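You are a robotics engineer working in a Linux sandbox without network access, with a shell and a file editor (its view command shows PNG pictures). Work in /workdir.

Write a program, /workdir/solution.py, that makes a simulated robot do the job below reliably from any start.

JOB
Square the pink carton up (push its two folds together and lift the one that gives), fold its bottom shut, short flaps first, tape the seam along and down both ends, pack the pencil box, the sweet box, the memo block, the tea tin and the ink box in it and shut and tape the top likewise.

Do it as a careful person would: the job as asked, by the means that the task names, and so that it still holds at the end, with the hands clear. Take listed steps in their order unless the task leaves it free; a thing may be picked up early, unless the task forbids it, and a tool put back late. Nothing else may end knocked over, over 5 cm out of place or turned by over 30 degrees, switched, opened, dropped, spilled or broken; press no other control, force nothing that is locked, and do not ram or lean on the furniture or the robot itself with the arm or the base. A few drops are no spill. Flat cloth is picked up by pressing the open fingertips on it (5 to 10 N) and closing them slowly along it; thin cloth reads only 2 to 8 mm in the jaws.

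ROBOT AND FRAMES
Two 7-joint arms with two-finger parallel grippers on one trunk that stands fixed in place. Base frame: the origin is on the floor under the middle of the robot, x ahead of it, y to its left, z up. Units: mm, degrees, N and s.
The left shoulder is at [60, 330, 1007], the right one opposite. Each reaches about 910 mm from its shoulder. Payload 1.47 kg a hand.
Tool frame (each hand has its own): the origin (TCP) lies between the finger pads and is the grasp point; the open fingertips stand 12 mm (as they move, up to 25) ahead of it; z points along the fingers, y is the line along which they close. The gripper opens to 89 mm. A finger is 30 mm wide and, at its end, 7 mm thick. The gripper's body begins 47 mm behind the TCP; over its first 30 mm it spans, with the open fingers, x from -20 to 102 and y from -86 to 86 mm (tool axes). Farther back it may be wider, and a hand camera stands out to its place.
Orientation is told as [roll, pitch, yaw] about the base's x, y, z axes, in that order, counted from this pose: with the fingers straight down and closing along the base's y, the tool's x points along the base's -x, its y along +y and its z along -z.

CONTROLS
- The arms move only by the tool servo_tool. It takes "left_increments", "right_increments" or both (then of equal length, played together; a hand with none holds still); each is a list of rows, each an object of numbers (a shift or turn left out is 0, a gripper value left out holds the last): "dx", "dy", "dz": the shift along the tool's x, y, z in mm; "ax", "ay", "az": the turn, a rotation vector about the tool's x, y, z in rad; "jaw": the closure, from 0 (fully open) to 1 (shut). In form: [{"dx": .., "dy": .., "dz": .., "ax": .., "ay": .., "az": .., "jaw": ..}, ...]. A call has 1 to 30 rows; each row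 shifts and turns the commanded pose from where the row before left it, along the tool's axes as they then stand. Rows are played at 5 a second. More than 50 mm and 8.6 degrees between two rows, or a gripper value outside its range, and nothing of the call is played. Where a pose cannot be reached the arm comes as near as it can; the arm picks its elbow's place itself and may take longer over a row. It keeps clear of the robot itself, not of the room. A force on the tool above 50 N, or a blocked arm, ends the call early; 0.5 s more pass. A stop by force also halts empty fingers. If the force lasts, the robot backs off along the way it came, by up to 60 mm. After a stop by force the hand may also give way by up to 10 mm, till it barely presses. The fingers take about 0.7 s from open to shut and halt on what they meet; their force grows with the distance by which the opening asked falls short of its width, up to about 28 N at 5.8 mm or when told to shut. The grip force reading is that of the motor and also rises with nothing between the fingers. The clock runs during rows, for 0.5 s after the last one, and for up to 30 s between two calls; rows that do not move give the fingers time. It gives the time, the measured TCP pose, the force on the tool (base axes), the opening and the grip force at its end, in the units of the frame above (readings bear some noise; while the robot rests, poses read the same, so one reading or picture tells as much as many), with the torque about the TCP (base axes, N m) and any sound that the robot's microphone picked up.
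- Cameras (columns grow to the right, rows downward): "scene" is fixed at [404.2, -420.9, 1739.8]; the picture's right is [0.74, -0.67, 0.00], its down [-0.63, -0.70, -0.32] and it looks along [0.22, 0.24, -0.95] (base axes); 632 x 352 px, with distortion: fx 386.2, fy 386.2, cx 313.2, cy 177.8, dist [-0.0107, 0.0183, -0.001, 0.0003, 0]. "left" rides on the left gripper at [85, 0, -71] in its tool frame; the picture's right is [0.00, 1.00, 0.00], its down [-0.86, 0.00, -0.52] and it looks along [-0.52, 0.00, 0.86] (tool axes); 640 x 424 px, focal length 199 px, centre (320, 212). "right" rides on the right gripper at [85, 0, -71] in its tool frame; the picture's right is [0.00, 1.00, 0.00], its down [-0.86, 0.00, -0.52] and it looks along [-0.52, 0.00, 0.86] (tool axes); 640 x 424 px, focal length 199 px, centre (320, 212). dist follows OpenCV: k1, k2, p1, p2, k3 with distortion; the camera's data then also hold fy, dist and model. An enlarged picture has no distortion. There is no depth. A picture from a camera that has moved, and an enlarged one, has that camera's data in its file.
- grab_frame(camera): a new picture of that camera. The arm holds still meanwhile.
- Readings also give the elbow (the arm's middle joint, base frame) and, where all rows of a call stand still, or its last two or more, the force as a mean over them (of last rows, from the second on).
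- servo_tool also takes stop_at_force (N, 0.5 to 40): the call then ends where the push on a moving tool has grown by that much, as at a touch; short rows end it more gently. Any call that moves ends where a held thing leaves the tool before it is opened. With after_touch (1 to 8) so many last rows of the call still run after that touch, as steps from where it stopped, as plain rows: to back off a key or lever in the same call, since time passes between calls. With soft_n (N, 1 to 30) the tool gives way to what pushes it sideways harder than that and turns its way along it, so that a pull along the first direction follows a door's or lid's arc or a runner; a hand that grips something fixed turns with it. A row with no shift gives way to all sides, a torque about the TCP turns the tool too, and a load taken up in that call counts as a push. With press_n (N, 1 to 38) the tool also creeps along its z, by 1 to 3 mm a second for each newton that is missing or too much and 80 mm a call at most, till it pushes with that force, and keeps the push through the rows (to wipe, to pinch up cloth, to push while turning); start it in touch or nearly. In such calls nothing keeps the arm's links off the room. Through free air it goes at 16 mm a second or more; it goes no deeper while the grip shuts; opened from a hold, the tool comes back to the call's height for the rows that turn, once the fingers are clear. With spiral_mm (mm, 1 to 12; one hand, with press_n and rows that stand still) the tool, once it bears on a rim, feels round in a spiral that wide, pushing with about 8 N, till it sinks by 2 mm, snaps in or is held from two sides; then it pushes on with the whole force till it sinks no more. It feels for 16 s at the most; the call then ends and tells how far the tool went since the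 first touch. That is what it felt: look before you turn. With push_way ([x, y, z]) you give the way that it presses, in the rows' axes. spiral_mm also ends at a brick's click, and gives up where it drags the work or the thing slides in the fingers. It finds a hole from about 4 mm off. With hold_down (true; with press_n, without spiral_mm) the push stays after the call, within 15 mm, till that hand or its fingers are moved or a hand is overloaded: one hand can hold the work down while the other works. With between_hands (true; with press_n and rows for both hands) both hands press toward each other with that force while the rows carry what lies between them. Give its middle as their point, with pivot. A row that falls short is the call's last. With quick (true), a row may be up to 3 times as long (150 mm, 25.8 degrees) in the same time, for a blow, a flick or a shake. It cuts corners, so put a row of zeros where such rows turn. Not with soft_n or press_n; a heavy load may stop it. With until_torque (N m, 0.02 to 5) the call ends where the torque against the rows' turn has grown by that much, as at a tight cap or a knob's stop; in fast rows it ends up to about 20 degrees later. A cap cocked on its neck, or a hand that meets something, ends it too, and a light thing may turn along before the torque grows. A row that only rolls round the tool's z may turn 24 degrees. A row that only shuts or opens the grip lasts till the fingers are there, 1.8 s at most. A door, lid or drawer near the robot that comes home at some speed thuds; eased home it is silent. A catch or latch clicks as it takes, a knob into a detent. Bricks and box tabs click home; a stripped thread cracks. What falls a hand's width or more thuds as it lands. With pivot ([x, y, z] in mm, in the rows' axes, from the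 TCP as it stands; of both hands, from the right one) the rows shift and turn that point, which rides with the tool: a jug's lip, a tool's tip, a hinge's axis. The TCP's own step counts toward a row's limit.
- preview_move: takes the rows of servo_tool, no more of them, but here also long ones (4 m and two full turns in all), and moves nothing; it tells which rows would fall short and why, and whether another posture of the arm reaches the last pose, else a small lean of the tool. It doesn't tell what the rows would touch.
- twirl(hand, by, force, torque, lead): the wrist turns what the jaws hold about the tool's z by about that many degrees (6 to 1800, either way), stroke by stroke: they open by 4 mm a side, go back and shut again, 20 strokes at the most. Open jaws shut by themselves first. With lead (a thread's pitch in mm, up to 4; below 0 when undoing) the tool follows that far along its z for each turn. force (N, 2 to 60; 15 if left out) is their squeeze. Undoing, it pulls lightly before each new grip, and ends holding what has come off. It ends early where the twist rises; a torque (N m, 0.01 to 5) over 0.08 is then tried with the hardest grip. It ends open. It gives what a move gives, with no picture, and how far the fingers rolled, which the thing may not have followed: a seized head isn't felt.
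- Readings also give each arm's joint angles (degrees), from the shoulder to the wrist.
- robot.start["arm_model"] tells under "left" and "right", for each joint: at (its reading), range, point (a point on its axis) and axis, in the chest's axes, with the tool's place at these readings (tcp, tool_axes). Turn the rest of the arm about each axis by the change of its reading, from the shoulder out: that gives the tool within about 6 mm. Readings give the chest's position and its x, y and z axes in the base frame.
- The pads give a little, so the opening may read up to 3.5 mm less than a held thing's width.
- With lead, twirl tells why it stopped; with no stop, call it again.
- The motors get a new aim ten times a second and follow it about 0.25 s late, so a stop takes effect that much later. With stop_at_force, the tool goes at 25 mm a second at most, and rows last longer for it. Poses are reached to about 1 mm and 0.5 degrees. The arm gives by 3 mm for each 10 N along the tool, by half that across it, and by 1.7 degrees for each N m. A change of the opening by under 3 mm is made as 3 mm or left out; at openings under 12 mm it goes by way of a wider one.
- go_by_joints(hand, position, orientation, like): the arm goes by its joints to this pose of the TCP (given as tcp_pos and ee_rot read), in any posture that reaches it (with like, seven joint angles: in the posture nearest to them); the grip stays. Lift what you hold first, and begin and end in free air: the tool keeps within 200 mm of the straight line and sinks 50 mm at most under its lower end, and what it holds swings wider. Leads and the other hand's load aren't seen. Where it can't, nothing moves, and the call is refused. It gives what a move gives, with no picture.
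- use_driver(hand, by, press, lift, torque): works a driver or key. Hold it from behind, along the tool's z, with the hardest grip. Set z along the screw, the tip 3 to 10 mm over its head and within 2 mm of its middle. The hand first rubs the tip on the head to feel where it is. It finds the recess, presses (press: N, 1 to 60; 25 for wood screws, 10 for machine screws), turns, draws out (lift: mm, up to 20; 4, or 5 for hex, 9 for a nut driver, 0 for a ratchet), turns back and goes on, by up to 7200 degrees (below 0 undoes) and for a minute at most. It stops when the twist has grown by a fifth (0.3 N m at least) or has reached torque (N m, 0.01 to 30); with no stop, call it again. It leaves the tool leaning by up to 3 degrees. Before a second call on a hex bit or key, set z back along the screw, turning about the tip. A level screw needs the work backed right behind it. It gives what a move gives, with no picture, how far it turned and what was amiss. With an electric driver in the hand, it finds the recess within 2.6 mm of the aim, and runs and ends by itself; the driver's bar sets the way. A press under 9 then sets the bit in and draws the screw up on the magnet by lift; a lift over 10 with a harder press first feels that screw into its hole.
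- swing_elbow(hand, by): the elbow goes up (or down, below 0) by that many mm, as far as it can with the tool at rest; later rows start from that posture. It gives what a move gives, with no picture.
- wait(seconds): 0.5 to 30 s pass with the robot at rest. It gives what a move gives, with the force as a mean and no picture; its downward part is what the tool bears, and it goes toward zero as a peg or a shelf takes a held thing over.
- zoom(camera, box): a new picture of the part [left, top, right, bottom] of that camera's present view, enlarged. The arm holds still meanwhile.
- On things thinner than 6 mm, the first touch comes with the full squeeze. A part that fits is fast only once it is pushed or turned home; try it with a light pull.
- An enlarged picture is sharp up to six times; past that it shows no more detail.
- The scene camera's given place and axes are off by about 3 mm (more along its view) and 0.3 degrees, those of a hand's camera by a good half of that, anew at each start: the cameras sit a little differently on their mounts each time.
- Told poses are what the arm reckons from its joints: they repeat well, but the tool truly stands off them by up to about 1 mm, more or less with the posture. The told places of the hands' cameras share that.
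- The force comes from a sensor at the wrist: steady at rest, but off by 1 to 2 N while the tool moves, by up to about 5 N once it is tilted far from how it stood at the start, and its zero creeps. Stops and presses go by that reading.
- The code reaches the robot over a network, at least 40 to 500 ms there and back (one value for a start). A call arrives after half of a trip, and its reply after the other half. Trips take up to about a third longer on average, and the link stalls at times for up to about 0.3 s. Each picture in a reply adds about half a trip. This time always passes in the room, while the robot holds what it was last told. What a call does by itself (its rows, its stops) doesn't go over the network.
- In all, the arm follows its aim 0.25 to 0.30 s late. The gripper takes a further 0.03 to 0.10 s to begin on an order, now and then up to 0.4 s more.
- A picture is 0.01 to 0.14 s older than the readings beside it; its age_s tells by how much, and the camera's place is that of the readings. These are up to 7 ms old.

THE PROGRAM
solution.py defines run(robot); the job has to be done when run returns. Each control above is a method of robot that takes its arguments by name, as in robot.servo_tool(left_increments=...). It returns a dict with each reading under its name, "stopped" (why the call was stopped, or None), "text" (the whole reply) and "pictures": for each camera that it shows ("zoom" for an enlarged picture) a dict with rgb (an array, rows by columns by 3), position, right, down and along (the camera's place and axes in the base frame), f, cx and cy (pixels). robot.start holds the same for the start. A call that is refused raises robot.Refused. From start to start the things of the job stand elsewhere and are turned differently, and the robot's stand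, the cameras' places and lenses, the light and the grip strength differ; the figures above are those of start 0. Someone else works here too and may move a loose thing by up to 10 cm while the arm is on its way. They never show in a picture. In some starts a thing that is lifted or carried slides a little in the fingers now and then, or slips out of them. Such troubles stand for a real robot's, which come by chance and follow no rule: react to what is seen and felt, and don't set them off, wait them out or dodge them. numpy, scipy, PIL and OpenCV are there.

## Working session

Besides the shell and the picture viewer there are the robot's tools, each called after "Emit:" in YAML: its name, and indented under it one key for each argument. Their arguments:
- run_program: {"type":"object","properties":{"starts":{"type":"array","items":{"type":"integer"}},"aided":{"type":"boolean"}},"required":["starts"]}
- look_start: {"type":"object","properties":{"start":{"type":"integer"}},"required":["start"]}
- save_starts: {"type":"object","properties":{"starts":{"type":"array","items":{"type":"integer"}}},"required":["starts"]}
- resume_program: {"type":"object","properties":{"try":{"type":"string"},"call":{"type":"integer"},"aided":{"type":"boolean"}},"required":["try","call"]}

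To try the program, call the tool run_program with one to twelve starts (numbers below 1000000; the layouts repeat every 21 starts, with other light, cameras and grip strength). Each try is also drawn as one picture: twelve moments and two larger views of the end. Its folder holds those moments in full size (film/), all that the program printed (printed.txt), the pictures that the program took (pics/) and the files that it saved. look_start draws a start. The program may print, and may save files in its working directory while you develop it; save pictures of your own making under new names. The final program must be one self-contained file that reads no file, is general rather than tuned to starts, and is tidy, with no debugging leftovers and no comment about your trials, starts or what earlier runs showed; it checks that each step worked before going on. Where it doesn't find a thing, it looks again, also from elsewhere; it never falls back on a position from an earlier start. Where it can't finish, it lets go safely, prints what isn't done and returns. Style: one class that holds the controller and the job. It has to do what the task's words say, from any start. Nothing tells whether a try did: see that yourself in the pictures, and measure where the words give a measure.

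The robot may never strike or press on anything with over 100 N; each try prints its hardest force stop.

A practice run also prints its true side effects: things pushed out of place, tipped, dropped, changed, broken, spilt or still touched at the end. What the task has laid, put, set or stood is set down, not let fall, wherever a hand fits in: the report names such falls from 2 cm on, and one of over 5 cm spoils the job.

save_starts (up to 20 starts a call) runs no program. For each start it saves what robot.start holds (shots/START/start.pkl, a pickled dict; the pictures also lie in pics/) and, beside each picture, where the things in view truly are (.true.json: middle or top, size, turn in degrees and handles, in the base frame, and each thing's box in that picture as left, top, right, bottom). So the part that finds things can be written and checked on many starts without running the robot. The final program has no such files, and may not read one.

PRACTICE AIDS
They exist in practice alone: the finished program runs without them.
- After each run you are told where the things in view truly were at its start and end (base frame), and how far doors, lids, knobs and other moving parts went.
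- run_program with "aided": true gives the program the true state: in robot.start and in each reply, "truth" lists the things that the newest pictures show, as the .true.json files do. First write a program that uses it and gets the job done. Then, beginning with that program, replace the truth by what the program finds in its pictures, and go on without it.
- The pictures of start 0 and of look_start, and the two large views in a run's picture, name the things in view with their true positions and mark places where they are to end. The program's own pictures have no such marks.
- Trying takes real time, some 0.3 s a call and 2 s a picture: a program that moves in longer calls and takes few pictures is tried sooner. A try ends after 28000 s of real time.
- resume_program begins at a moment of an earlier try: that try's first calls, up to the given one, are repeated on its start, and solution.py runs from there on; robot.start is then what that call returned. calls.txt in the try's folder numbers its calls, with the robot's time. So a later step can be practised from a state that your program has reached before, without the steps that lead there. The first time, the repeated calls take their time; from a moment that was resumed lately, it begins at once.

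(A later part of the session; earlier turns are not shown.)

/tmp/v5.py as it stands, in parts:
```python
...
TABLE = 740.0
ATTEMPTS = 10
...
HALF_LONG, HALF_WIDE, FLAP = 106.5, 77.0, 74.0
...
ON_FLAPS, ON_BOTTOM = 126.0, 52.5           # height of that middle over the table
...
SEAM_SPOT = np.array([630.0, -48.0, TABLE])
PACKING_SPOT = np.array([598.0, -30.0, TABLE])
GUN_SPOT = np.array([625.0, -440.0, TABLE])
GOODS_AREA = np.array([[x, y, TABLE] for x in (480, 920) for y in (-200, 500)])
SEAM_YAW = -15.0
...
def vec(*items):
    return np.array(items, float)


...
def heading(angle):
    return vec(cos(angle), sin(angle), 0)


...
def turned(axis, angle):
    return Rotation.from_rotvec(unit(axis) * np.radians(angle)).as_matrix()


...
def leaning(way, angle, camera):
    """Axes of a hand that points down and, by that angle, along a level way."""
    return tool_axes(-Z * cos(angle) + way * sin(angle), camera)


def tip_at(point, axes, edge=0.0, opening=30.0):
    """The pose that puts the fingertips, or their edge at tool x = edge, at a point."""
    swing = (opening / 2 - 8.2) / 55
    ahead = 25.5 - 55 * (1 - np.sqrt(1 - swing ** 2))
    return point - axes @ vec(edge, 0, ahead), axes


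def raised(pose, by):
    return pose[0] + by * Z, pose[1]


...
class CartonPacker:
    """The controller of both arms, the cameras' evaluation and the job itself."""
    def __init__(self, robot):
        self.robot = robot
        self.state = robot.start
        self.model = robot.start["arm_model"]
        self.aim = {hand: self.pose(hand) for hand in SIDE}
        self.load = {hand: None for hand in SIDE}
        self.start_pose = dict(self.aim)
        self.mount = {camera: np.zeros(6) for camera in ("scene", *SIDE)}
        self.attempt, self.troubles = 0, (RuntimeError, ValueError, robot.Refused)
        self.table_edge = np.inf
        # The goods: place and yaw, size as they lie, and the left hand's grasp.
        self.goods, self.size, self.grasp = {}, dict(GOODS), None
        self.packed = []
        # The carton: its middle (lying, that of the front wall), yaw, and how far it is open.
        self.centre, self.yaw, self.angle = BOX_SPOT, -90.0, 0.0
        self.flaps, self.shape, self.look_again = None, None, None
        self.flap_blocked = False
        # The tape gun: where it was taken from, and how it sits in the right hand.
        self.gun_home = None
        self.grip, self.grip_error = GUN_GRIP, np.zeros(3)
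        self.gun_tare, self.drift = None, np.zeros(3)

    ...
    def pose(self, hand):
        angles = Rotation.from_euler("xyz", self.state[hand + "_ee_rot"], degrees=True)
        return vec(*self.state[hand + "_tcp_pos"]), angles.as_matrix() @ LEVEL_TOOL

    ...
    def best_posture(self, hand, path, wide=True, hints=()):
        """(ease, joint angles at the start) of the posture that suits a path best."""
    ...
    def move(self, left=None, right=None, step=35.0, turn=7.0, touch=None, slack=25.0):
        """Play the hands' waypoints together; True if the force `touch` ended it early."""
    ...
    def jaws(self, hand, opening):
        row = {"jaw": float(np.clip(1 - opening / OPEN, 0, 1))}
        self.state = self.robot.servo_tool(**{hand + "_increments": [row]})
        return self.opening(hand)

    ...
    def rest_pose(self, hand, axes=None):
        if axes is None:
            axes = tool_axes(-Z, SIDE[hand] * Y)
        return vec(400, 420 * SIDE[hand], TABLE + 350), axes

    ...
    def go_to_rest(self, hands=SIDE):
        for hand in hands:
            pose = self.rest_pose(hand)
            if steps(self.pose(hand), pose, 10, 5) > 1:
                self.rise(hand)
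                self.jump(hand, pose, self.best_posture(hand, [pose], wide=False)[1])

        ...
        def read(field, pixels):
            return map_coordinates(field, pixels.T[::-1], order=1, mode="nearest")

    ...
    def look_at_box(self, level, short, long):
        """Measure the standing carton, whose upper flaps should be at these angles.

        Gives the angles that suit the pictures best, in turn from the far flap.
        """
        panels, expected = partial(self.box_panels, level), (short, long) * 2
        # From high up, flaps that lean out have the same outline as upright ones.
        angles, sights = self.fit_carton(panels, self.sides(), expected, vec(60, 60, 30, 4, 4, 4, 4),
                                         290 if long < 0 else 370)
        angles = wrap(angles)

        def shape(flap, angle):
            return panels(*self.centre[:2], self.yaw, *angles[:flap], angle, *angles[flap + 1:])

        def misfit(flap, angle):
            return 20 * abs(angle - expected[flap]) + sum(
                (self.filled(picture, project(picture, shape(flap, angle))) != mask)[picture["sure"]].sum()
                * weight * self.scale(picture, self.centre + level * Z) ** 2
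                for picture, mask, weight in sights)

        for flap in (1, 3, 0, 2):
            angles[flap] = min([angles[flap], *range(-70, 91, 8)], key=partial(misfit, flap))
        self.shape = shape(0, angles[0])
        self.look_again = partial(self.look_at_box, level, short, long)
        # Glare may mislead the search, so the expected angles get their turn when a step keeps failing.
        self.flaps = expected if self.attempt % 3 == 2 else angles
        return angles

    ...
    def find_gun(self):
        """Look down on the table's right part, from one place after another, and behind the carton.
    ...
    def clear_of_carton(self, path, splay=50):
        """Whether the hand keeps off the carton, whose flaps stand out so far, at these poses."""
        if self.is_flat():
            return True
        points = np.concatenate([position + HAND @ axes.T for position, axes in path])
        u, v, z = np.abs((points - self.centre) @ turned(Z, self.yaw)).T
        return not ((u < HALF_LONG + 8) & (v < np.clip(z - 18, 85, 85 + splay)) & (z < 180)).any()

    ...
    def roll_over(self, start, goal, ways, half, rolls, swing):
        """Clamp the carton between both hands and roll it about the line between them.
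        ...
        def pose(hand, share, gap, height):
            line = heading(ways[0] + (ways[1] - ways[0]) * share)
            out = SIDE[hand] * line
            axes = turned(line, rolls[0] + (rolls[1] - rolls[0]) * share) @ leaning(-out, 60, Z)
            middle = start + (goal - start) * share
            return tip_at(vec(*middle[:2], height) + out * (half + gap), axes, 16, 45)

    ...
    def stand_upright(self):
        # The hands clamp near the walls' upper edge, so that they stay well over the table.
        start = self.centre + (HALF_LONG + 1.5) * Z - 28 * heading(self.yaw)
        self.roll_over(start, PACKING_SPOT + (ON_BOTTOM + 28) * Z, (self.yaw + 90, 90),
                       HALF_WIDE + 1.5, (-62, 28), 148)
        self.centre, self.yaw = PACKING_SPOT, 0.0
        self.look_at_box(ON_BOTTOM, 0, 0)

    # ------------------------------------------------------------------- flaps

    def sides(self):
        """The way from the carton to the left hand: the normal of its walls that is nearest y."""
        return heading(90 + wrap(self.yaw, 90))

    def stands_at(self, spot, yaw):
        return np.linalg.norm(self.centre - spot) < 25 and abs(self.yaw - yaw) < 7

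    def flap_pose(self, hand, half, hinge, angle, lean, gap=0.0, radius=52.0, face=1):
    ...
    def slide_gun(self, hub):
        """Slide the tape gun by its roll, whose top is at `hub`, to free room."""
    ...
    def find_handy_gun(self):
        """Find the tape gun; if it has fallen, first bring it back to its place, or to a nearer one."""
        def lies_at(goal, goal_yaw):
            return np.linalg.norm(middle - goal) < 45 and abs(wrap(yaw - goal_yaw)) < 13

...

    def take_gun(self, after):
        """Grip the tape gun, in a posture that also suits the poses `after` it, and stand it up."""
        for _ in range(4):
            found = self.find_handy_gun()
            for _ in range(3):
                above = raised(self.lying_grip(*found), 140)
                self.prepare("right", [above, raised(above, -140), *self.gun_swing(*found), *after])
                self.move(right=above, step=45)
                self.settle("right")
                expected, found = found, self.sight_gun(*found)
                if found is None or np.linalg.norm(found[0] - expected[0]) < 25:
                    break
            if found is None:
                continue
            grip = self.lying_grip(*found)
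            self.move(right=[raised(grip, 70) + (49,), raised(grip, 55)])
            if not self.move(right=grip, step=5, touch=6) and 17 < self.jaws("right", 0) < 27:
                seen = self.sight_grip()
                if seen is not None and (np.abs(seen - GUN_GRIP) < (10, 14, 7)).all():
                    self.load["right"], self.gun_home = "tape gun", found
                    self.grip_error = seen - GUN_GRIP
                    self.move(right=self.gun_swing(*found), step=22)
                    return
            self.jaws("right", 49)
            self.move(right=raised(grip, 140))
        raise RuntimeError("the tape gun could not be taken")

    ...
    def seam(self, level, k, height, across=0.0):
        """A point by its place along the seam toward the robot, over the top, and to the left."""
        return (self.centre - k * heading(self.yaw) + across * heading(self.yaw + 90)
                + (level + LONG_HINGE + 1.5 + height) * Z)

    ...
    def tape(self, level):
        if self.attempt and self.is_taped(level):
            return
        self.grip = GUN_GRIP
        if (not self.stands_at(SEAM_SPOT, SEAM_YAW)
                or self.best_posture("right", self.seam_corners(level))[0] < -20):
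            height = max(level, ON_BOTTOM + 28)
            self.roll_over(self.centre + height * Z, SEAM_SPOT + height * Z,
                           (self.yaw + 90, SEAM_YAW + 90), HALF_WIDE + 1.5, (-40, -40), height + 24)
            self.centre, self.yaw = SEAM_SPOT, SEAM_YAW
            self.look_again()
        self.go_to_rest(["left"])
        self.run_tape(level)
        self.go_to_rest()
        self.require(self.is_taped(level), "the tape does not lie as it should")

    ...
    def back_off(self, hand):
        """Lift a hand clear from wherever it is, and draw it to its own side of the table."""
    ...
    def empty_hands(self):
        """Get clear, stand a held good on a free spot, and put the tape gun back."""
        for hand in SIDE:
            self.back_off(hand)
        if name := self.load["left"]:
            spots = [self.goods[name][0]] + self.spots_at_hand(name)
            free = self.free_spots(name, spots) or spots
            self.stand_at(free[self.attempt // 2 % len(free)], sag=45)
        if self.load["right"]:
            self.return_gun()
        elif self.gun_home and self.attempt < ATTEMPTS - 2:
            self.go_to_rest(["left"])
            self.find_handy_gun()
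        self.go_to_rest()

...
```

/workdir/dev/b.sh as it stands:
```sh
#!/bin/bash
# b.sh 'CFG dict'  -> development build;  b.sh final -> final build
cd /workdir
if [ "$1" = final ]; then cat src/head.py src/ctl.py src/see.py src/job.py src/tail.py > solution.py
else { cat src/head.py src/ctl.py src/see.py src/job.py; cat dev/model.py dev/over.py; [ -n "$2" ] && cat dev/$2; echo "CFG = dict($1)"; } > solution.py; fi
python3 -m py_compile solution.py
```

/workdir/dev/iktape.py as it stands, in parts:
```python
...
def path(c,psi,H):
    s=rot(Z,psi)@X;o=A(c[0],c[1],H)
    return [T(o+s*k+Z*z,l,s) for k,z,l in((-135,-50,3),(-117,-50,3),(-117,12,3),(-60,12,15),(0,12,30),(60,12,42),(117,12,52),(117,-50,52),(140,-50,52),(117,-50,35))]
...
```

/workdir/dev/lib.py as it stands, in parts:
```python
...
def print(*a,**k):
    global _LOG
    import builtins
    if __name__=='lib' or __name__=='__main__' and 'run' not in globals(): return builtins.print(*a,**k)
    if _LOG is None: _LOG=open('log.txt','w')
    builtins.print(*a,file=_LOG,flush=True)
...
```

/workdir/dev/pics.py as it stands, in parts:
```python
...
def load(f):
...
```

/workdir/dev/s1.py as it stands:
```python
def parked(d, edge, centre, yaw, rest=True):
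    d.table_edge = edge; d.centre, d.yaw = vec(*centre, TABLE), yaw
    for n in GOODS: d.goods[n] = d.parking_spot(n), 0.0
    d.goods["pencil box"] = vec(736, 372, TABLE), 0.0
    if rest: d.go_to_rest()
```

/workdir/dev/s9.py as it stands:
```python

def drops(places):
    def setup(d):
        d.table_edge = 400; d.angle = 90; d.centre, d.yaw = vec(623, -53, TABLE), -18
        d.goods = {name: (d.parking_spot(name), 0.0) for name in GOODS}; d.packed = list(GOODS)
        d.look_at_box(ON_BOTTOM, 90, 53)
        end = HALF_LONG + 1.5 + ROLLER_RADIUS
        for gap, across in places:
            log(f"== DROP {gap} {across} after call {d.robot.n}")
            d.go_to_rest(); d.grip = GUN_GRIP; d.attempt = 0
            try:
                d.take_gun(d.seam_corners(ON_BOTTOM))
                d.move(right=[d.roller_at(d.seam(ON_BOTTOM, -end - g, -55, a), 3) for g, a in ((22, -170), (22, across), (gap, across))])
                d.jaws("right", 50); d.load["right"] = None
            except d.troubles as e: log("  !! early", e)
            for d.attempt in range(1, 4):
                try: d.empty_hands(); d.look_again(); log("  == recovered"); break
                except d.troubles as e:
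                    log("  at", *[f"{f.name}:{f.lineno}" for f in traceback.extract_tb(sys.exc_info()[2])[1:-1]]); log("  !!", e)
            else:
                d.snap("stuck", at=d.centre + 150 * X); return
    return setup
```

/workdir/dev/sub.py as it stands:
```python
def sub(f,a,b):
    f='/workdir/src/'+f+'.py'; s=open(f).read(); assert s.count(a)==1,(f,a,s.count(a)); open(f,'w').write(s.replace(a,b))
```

View /workdir/m.png

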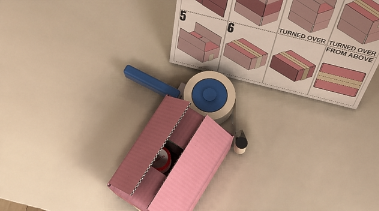

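```bash
cd /workdir && python3 - <<'E'
import sys,glob,pickle,numpy as np,types
sys.path.insert(0,'/tmp'); from v5 import *
st=pickle.load(open(sorted(glob.glob('/workdir/shots/*/start.pkl'))[0],'rb'))
d=CartonPacker(types.SimpleNamespace(start=st,Refused=KeyError)); d.angle=90; d.centre,d.yaw=vec(623,-53,TABLE),-18
for hub in (vec(791,-92,794),vec(777,-115,794),vec(815,-60,794)):
 for sh in (0,20):
  for tilt in (0,12,18):
   o=[]
   for a in range(-60,31,30):
    way=heading(a); s,g=(tip_at(p+sh*way,leaning(way,tilt,way),-16*(tilt>0),80) for p in (hub,vec(hub[0],-440,794))); path=[raised(s,100),s,g]
    o.append(f"{a}:{'c' if d.clear_of_carton(path,0) else 'x'}{max(-999,d.best_posture('right',path,wide=False)[0]):.0f}")
   print(hub[:2],sh,tilt,*o)
E
```

```text
[791. -92.] 0 0 -60:x-999 -30:c-999 0:c-999 30:x-999
[791. -92.] 0 12 -60:x-999 -30:x-999 0:x-999 30:x-999
[791. -92.] 0 18 -60:x-999 -30:x-999 0:x52 30:x58
[791. -92.] 20 0 -60:c-999 -30:c-999 0:c-999 30:c-999
[791. -92.] 20 12 -60:c-999 -30:c-999 0:c-999 30:c-999
[791. -92.] 20 18 -60:c-999 -30:c-999 0:c-999 30:c-999
[ 777. -115.] 0 0 -60:x-999 -30:x-999 0:x-999 30:x-999
[ 777. -115.] 0 12 -60:x-999 -30:x-999 0:x16 30:x17
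[ 777. -115.] 0 18 -60:x-999 -30:x56 0:x63 30:x64
[ 777. -115.] 20 0 -60:c-999 -30:c-999 0:c-999 30:c-999
[ 777. -115.] 20 12 -60:c-999 -30:c-999 0:c-999 30:c-999
[ 777. -115.] 20 18 -60:c-999 -30:c-999 0:c56 30:c59
[815. -60.] 0 0 -60:c-999 -30:c-999 0:c-999 30:c-999
[815. -60.] 0 12 -60:c-999 -30:c-999 0:c-999 30:c-999
[815. -60.] 0 18 -60:c-999 -30:c-999 0:c-999 30:c-999
[815. -60.] 20 0 -60:c-999 -30:c-999 0:c-999 30:c-999
[815. -60.] 20 12 -60:c-999 -30:c-999 0:c-999 30:c-999
[815. -60.] 20 18 -60:c-999 -30:c-999 0:c-999 30:c-999
```

```bash
cd /workdir && cp dev/src_084/job.py src/job.py && python3 - <<'E'
import sys; sys.path.insert(0,'dev')
from sub import sub
sub('head','''GUN_SPOT = np.array(''','''WAITING_SPOT = np.array([588.0, 15.0, TABLE])
GUN_SPOT = np.array(''')
sub('ctl','''        self.flaps, self.shape, self.look_again = None, None, None
''','''        self.level, self.flaps, self.shape, self.look_again = None, None, None, None
''')
sub('see','''        self.shape = shape(0, angles[0])
''','''        self.level, self.shape = level, shape(0, angles[0])
''')
sub('job','''            height = max(level, ON_BOTTOM + 28)
            self.roll_over(self.centre + height * Z, SEAM_SPOT + height * Z,
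                           (self.yaw + 90, SEAM_YAW + 90), HALF_WIDE + 1.5, (-40, -40), height + 24)
            self.centre, self.yaw = SEAM_SPOT, SEAM_YAW
            self.look_again()
''','''            self.carry_to(SEAM_SPOT, SEAM_YAW)
''')
sub('job','''        self.look_at_box(ON_BOTTOM, 0, 0)

''','''        self.look_at_box(ON_BOTTOM, 0, 0)

    def carry_to(self, spot, yaw):
        """Carry the standing carton to a spot between both hands."""
        height = max(self.level, ON_BOTTOM + 28)
        self.roll_over(self.centre + height * Z, spot + height * Z, (self.yaw + 90, yaw + 90),
                       HALF_WIDE + 1.5, (-40, -40), height + 24)
        self.centre, self.yaw = spot, yaw
        self.look_again()

''')
sub('job','''    def take_gun(self, after):
''','''    def recover_gun(self):
        """Bring a fallen gun back; the carton is set aside if it hides the gun or bars the way to it."""
        self.go_to_rest(["left"])
        try:
            self.find_handy_gun()
        except RuntimeError:
            if self.stands_at(WAITING_SPOT, 0.0):
                raise
            self.back_off("right")
            self.look_again()
            self.carry_to(WAITING_SPOT, 0.0)
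            self.go_to_rest(["left"])
            self.find_handy_gun()

    def take_gun(self, after):
''')
sub('job','''        elif self.gun_home and self.attempt < ATTEMPTS - 2:
            self.find_handy_gun()
''','''        elif self.gun_home and self.attempt < ATTEMPTS - 2:
            self.recover_gun()
''')
E
cat src/head.py src/ctl.py src/see.py src/job.py src/tail.py > /tmp/v5.py && python3 - <<'E'
import sys,glob,pickle,numpy as np,types
sys.path.insert(0,'/tmp'); from v5 import *
st=pickle.load(open(sorted(glob.glob('/workdir/shots/*/start.pkl'))[0],'rb'))
d=CartonPacker(types.SimpleNamespace(start=st,Refused=KeyError))
for c,yaw in ((SEAM_SPOT,-15),(WAITING_SPOT,0)):
  for level in (ON_BOTTOM,ON_FLAPS):
    top=c+(level+52.5)*Z; o=[]
    for offset,turn,lean in ((vec(90,-110,45),-15,0),(vec(-170,-130,90),-143,22)):
        out=heading(yaw+turn); pose=top+turned(Z,yaw)@offset,leaning(-out,lean,out)
        o.append(round(max(-999,d.best_posture('right',[d.rest_pose('right',pose[1]),pose])[0])))
    print(c,level,o)
E
python3 - <<'E'
s=open('/workdir/dev/s9.py').read()
s=s.replace('def drops(places):','def drops(places, level=ON_BOTTOM, at=(623, -53, -18), edge=400):').replace('(ON_BOTTOM','(level').replace('d.table_edge = 400','d.table_edge = edge').replace('vec(623, -53, TABLE), -18','vec(*at[:2], TABLE), at[2]')
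s=s.replace('''            d.go_to_rest(); d.grip''','''            if not d.stands_at(SEAM_SPOT, SEAM_YAW): d.carry_to(SEAM_SPOT, SEAM_YAW)
            d.go_to_rest(); d.grip''')
open('/workdir/dev/s9.py','w').write(s)
E
dev/b.sh '**{"from":21}, call=488, setup=drops([(10,0),(22,0),(22,-25),(22,-50),(22,-90)])' s9.py && echo ok
```

```text
[630. -48. 740.] 52.5 [64, 48]
[630. -48. 740.] 126.0 [64, 50]
[588.  15. 740.] 52.5 [64, 52]
[588.  15. 740.] 126.0 [64, 55]
ok
```

Emit:
resume_program:
  try: "086_start1049"
  call: 488
  aided: true

```text
start 1049: the program ran to its end; ended at 2336 s after 588 calls; force stops 0; side effects: none; picture: runs/091_start1049/film.png
truly, at the start (base frame, mm): pink carton middle [636.0, -166.0, 742.0], turned -67.0 degrees; pencil box middle [844.0, 98.0, 751.0], turned 56.0 degrees; pink carton inside top [595.0, -183.0, 818.0], turned -67.0 degrees; sweet box middle [694.0, 215.0, 753.0], turned 14.0 degrees; memo block middle [562.0, 175.0, 755.0], turned -114.0 degrees; tea tin middle [625.0, 80.0, 759.0], turned 139.0 degrees; ink box middle [845.0, 203.0, 760.0], turned 76.0 degrees; pink carton left bottom flap middle [546.0, -171.0, 748.0], turned to 0.0 degrees (shut 90.0, open 0.0); pink carton front bottom flap middle [554.0, -201.0, 742.0], turned to 0.0 degrees (shut 90.0, open 0.0); pink carton left wall middle [624.0, -138.0, 748.0], turned to 2.0 degrees (shut 90.0, open 0.0); pink carton back bottom flap middle [613.0, -338.0, 751.0], turned to 0.0 degrees (shut 90.0, open 0.0); pink carton left top flap middle [702.0, -105.0, 748.0], turned to 0.0 degrees (shut 90.0, open 0.0); pink carton back wall middle [695.0, -304.0, 751.0], turned to 178.0 degrees (shut 90.0, open 0.0); pink carton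 front top flap middle [718.0, -131.0, 742.0], turned to 0.0 degrees (shut 90.0, open 0.0)
truly, at the end (base frame, mm): pink carton middle [608.0, -120.0, 792.0], turned 166.0 degrees; tea tin middle [639.0, -13.0, 762.0], turned 137.0 degrees; pink carton back top flap middle [643.0, -2.0, 866.0], turned to 53.2 degrees (shut 90.0, open 0.0); pink carton front top flap middle [616.0, -91.0, 866.0], turned to 53.3 degrees (shut 90.0, open 0.0); pink carton right top flap middle [563.0, -30.0, 840.0], turned to 88.5 degrees (shut 90.0, open 0.0); pink carton back wall middle [651.0, 27.0, 792.0], turned to 88.4 degrees (shut 90.0, open 0.0); pink carton left top flap middle [696.0, -63.0, 840.0], turned to 88.4 degrees (shut 90.0, open 0.0); pink carton right wall middle [526.0, -20.0, 792.0], turned to 91.6 degrees (shut 90.0, open 0.0); pink carton left wall middle [733.0, -73.0, 792.0], turned to 91.6 degrees (shut 90.0, open 0.0); pink carton back bottom flap middle [641.0, -10.0, 742.0], turned to 90.0 degrees (shut 90.0, open 0.0); blue tape gun middle [882.0, -166.0, 819.0], turned 174.0 degrees; pink carton left bottom flap middle [696.0, -63.0, 745.0], turned to 89.7 degrees (shut 90.0, open 0.0)
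truly, parts that move: pink carton left bottom flap turns from 90 (shut) to 0 (open) degrees: 0 at the start, 0 to 89.7 on the way, 89.7 at the end; pink carton front bottom flap turns from 90 (shut) to 0 (open) degrees: 0 at the start, 0 to 90 on the way, 90 at the end; pink carton left wall turns from 90 (shut) to 0 (open) degrees: 2 at the start, 2 to 91.7 on the way, 91.6 at the end; pink carton back bottom flap turns from 90 (shut) to 0 (open) degrees: 0 at the start, 0 to 90 on the way, 90 at the end; pink carton left top flap turns from 90 (shut) to 0 (open) degrees: 0 at the start, 0 to 90 on the way, 88.4 at the end; pink carton back wall turns from 90 (shut) to 0 (open) degrees: 178 at the start, 88.3 to 178 on the way, 88.4 at the end; pink carton front top flap turns from 90 (shut) to 0 (open) degrees: 0 at the start, 0 to 90.3 on the way, 53.3 at the end; pink carton back top flap turns from 90 (shut) to 0 (open) degrees: 49.1 at the start, 49 to 90.3 on the way, 53.2 at the end
Attempt 1 to tape the top failed: the tape gun was not found
Attempt 2 to tape the top failed: the tape gun was not found
Attempt 3 to tape the top failed: the tape gun was not found
Attempt 4 to tape the top failed: the tape gun was not found
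Attempt 5 to tape the top failed: the tape gun was not found
Attempt 6 to tape the top failed: the tape gun was not found
Attempt 7 to tape the top failed: the tape gun was not found
Attempt 8 to tape the top failed: the tape gun was not found
Attempt 9 to tape the top failed: the tape gun was not found
Attempt 10 to tape the top failed: the tape gun was not found
Not done: tape the top
```

```bash
cd /workdir && sed '/STAGE 21/,$d' runs/091_start1049/log.txt | grep -E "==|!!|  at |find_gun_. \(|roll_over.*:15[0-9]*9 |STOP.*held|look_at_box|standing" | sed 's/L\[[^]]*\] //' | cut -c1-84 | head -44; python3 -c "
import cv2,glob,numpy as np; f=glob.glob('runs/091_start1049/*stuck_z.png')[0]; im=cv2.imread(f); cv2.imwrite('m.png',cv2.resize(im,None,fx=.6,fy=.6))"
```

```text
  > v003_look_at_box_r [625, -54] -18 [90, 49, 90, 52] e[3, -2]-1.5 B[l90 f90 b90] T
== DROP 10 0 after call 495
  > v004_find_gun_r ([579, -544], -14, 1) e[-1, 2]0.4
  > v021_look_at_box_r [617, -51] -19 [90, 49, 90, 53] e[3, -2]-0.8 B[l90 r90 f90 b9
  > v025_look_at_box_r [588, 15] 0 [90, 50, 90, 53] e[4, -2]-1.5 B[l90 r90 f90 b90] 
  at empty_hands:2017 recover_gun:1725 find_handy_gun:1700 find_gun:1067
  !! the tape gun was not found
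  at empty_hands:2017 recover_gun:1717 find_handy_gun:1700 find_gun:1067
  !! the tape gun was not found
  at empty_hands:2017 recover_gun:1717 find_handy_gun:1700 find_gun:1067
  !! the tape gun was not found
```

View /workdir/m.png

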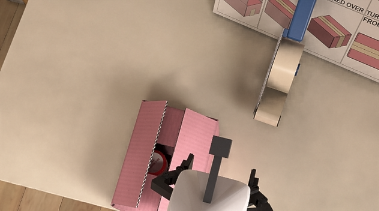

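```bash
cd /workdir && python3 - <<'E'
s=open('/workdir/dev/s9.py').read()
s=s.replace('''                d.jaws("right", 50); d.load''','''                c, T = d.seam(level, -end - gap, -55, across), turned(heading(d.yaw), -14); p, R = d.aim["right"]
                d.move(right=(c + T @ (p - c), T @ R), slack=90)
                d.jaws("right", 60); d.load''')
open('/workdir/dev/s9.py','w').write(s)
E
dev/b.sh '**{"from":21}, call=488, setup=drops([(10,0),(16,-20),(22,-45),(22,-85)])' s9.py && echo ok
```

```text
ok
```

Emit:
resume_program:
  try: "086_start1049"
  call: 488
  aided: true

```text
start 1049: the program ran to its end; ended at 2525 s after 512 calls; force stops 0; side effects: none; picture: runs/092_start1049/film.png
truly, at the start (base frame, mm): pink carton middle [636.0, -166.0, 742.0], turned -67.0 degrees; pencil box middle [844.0, 98.0, 751.0], turned 56.0 degrees; pink carton inside top [595.0, -183.0, 818.0], turned -67.0 degrees; sweet box middle [694.0, 215.0, 753.0], turned 14.0 degrees; memo block middle [562.0, 175.0, 755.0], turned -114.0 degrees; tea tin middle [625.0, 80.0, 759.0], turned 139.0 degrees; ink box middle [845.0, 203.0, 760.0], turned 76.0 degrees; pink carton left bottom flap middle [546.0, -171.0, 748.0], turned to 0.0 degrees (shut 90.0, open 0.0); pink carton front bottom flap middle [554.0, -201.0, 742.0], turned to 0.0 degrees (shut 90.0, open 0.0); pink carton left wall middle [624.0, -138.0, 748.0], turned to 2.0 degrees (shut 90.0, open 0.0); pink carton back bottom flap middle [613.0, -338.0, 751.0], turned to 0.0 degrees (shut 90.0, open 0.0); pink carton left top flap middle [702.0, -105.0, 748.0], turned to 0.0 degrees (shut 90.0, open 0.0); pink carton back wall middle [695.0, -304.0, 751.0],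 turned to 178.0 degrees (shut 90.0, open 0.0); pink carton front top flap middle [718.0, -131.0, 742.0], turned to 0.0 degrees (shut 90.0, open 0.0)
truly, at the end (base frame, mm): pink carton middle [608.0, -122.0, 792.0], turned 165.0 degrees; pink carton back top flap middle [642.0, -12.0, 843.0], turned to 90.3 degrees (shut 90.0, open 0.0); pink carton front top flap middle [617.0, -85.0, 843.0], turned to 90.2 degrees (shut 90.0, open 0.0); pink carton right top flap middle [563.0, -32.0, 839.0], turned to 90.0 degrees (shut 90.0, open 0.0); pink carton back wall middle [652.0, 25.0, 792.0], turned to 88.4 degrees (shut 90.0, open 0.0); pink carton left top flap middle [696.0, -65.0, 839.0], turned to 90.0 degrees (shut 90.0, open 0.0); pink carton right wall middle [526.0, -21.0, 792.0], turned to 91.6 degrees (shut 90.0, open 0.0); pink carton left wall middle [733.0, -76.0, 792.0], turned to 91.6 degrees (shut 90.0, open 0.0); blue tape gun middle [720.0, -475.0, 769.0], turned -1.0 degrees
truly, parts that move: pink carton left bottom flap turns from 90 (shut) to 0 (open) degrees: 0 at the start, 0 to 89.7 on the way, 89.7 at the end; pink carton front bottom flap turns from 90 (shut) to 0 (open) degrees: 0 at the start, 0 to 90 on the way, 90 at the end; pink carton left wall turns from 90 (shut) to 0 (open) degrees: 2 at the start, 2 to 91.7 on the way, 91.6 at the end; pink carton back bottom flap turns from 90 (shut) to 0 (open) degrees: 0 at the start, 0 to 90 on the way, 90 at the end; pink carton left top flap turns from 90 (shut) to 0 (open) degrees: 0 at the start, 0 to 90 on the way, 90 at the end; pink carton back wall turns from 90 (shut) to 0 (open) degrees: 178 at the start, 88.3 to 178 on the way, 88.4 at the end; pink carton front top flap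 turns from 90 (shut) to 0 (open) degrees: 0 at the start, 0 to 90.3 on the way, 90.2 at the end; pink carton back top flap turns from 90 (shut) to 0 (open) degrees: 49.1 at the start, 49 to 90.3 on the way, 90.3 at the end
```

```bash
cd /workdir && sed '/STAGE 21/,$d' runs/092_start1049/log.txt | grep -E "==|!!|  at |find_gun_. \(|STOP.*held|look_at_box" | sed 's/L\[[^]]*\] //; s/ e\[.*//; s/  > v[0-9]*_//' | cut -c1-70 | tr '\n' '|'
```

```text
look_at_box_r [625, -54] -18 [90, 49, 90, 52]|== DROP 10 0 after call 495|find_gun_r ([579, -544], -14, 1)|find_gun_s ([890, 101], -108, -1)|look_at_box_r [623, -54] -18 [90, 50, 90, 52]|look_at_box_r [588, 13] -1 [90, 50, 90, 53]|find_gun_s ([927, 96], -112, -1)|find_gun_s ([714, -303], -113, -1)|find_gun_r ([582, -558], 73, -1)|find_gun_r ([637, -383], -108, 1)|find_gun_r ([578, -541], -13, 1)|look_at_box_r [588, 13] -1 [90, 50, 90, 53]|  == recovered|== DROP 16 -20 after call 605|look_at_box_r [630, -48] -16 [90, 50, 90, 52]|find_gun_r ([578, -542], -13, 1)|find_gun_s ([941, 55], -112, -1)|find_gun_s ([771, -341], -139, -1)|find_gun_r ([585, -556], 73, -1)|find_gun_r ([641, -379], -108, 1)|find_gun_r ([576, -538], -13, 1)|look_at_box_r [622, -57] -22 [90, 50, 90, 51]|  == recovered|== DROP 22 -45 after call 699|look_at_box_r [630, -48] -15 [90, 50, 90, 51]|find_gun_r ([576, -539], -13, 1)|find_gun_s ([911, -1], -120, -1)|find_gun_s ([737, -346], -132, -1)|find_gun_r ([585, -559], 73, -1)|770 t1960 lead_gun:1657 R R[-1, 0, 0] w89/0 STOP row 17 (right hand): |find_gun_r ([519, -579], 67, -1)|find_gun_r ([577, -563], 72, -1)|find_gun_r ([636, -382], -108, 1)|find_gun_r ([578, -534], -14, 1)|find_gun_r ([625, -496], 0, 1)|look_at_box_r [626, -48] -16 [90, 50, 90, 51]|  == recovered|== DROP 22 -85 after call 817|find_gun_r ([625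, -497], 0, 1)|find_gun_s ([933, -28], -107, -1)|find_gun_s ([911, -87], -114, -1)|863 t2209 drag:1232 R R[-1, 1, 0] w89/80 STOP row 3 (right hand): the |find_gun_s ([720, -329], -118, -1)|find_gun_r ([584, -561], 73, -1)|find_gun_r ([639, -383], -107, 1)|find_gun_r ([623, -493], 0, 1)|look_at_box_r [625, -48] -17 [90, 50, 90, 51]|  == recovered|
```

```bash
cd /workdir && python3 - <<'E'
import sys; sys.path.insert(0,'dev')
from sub import sub
sub('job','''        for home in [self.gun_home] * 6 + [(GUN_SPOT - 60 * Y, 0)] * 3:
            middle, yaw, side = self.find_gun()
            goal = (home or (middle, yaw)) if side > 0 else crosswise
''','''        for moves in range(11):
            middle, yaw, side = self.find_gun()
            home = self.gun_home or (middle, yaw)
            if moves > 7 and not lies_at(*home):
                home = GUN_SPOT - 60 * Y, 0
            goal = home if side > 0 else crosswise
''')
E
awk 'length>110' src/*.py; dev/b.sh final && cp solution.py /tmp/v5.py && cp -r src dev/src_093 && md5sum solution.py && python3 - <<'E'
import sys,glob,pickle,numpy as np,types
sys.path.insert(0,'/tmp'); from v5 import *
st=pickle.load(open(sorted(glob.glob('/workdir/shots/*/start.pkl'))[0],'rb'))
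d=CartonPacker(types.SimpleNamespace(start=st,Refused=KeyError)); d.angle=90; d.centre,d.yaw=WAITING_SPOT,0
d.drag=lambda h,s,g,o: print(' ok', s[1][:,2].round(2))
for hub in (vec(791,-92,794),vec(777,-115,794),vec(815,-60,794),vec(790,-20,794)):
    try: d.slide_gun(hub)
    except RuntimeError as e: print(hub,e)
E
```

```text
8c0c46cb3d0ed089cfb159ec61cbdd45  solution.py
 ok [ 0.42  0.   -0.91]
 ok [ 0.42  0.   -0.91]
 ok [ 0.37  0.21 -0.91]
 ok [ 0.42  0.   -0.91]
```

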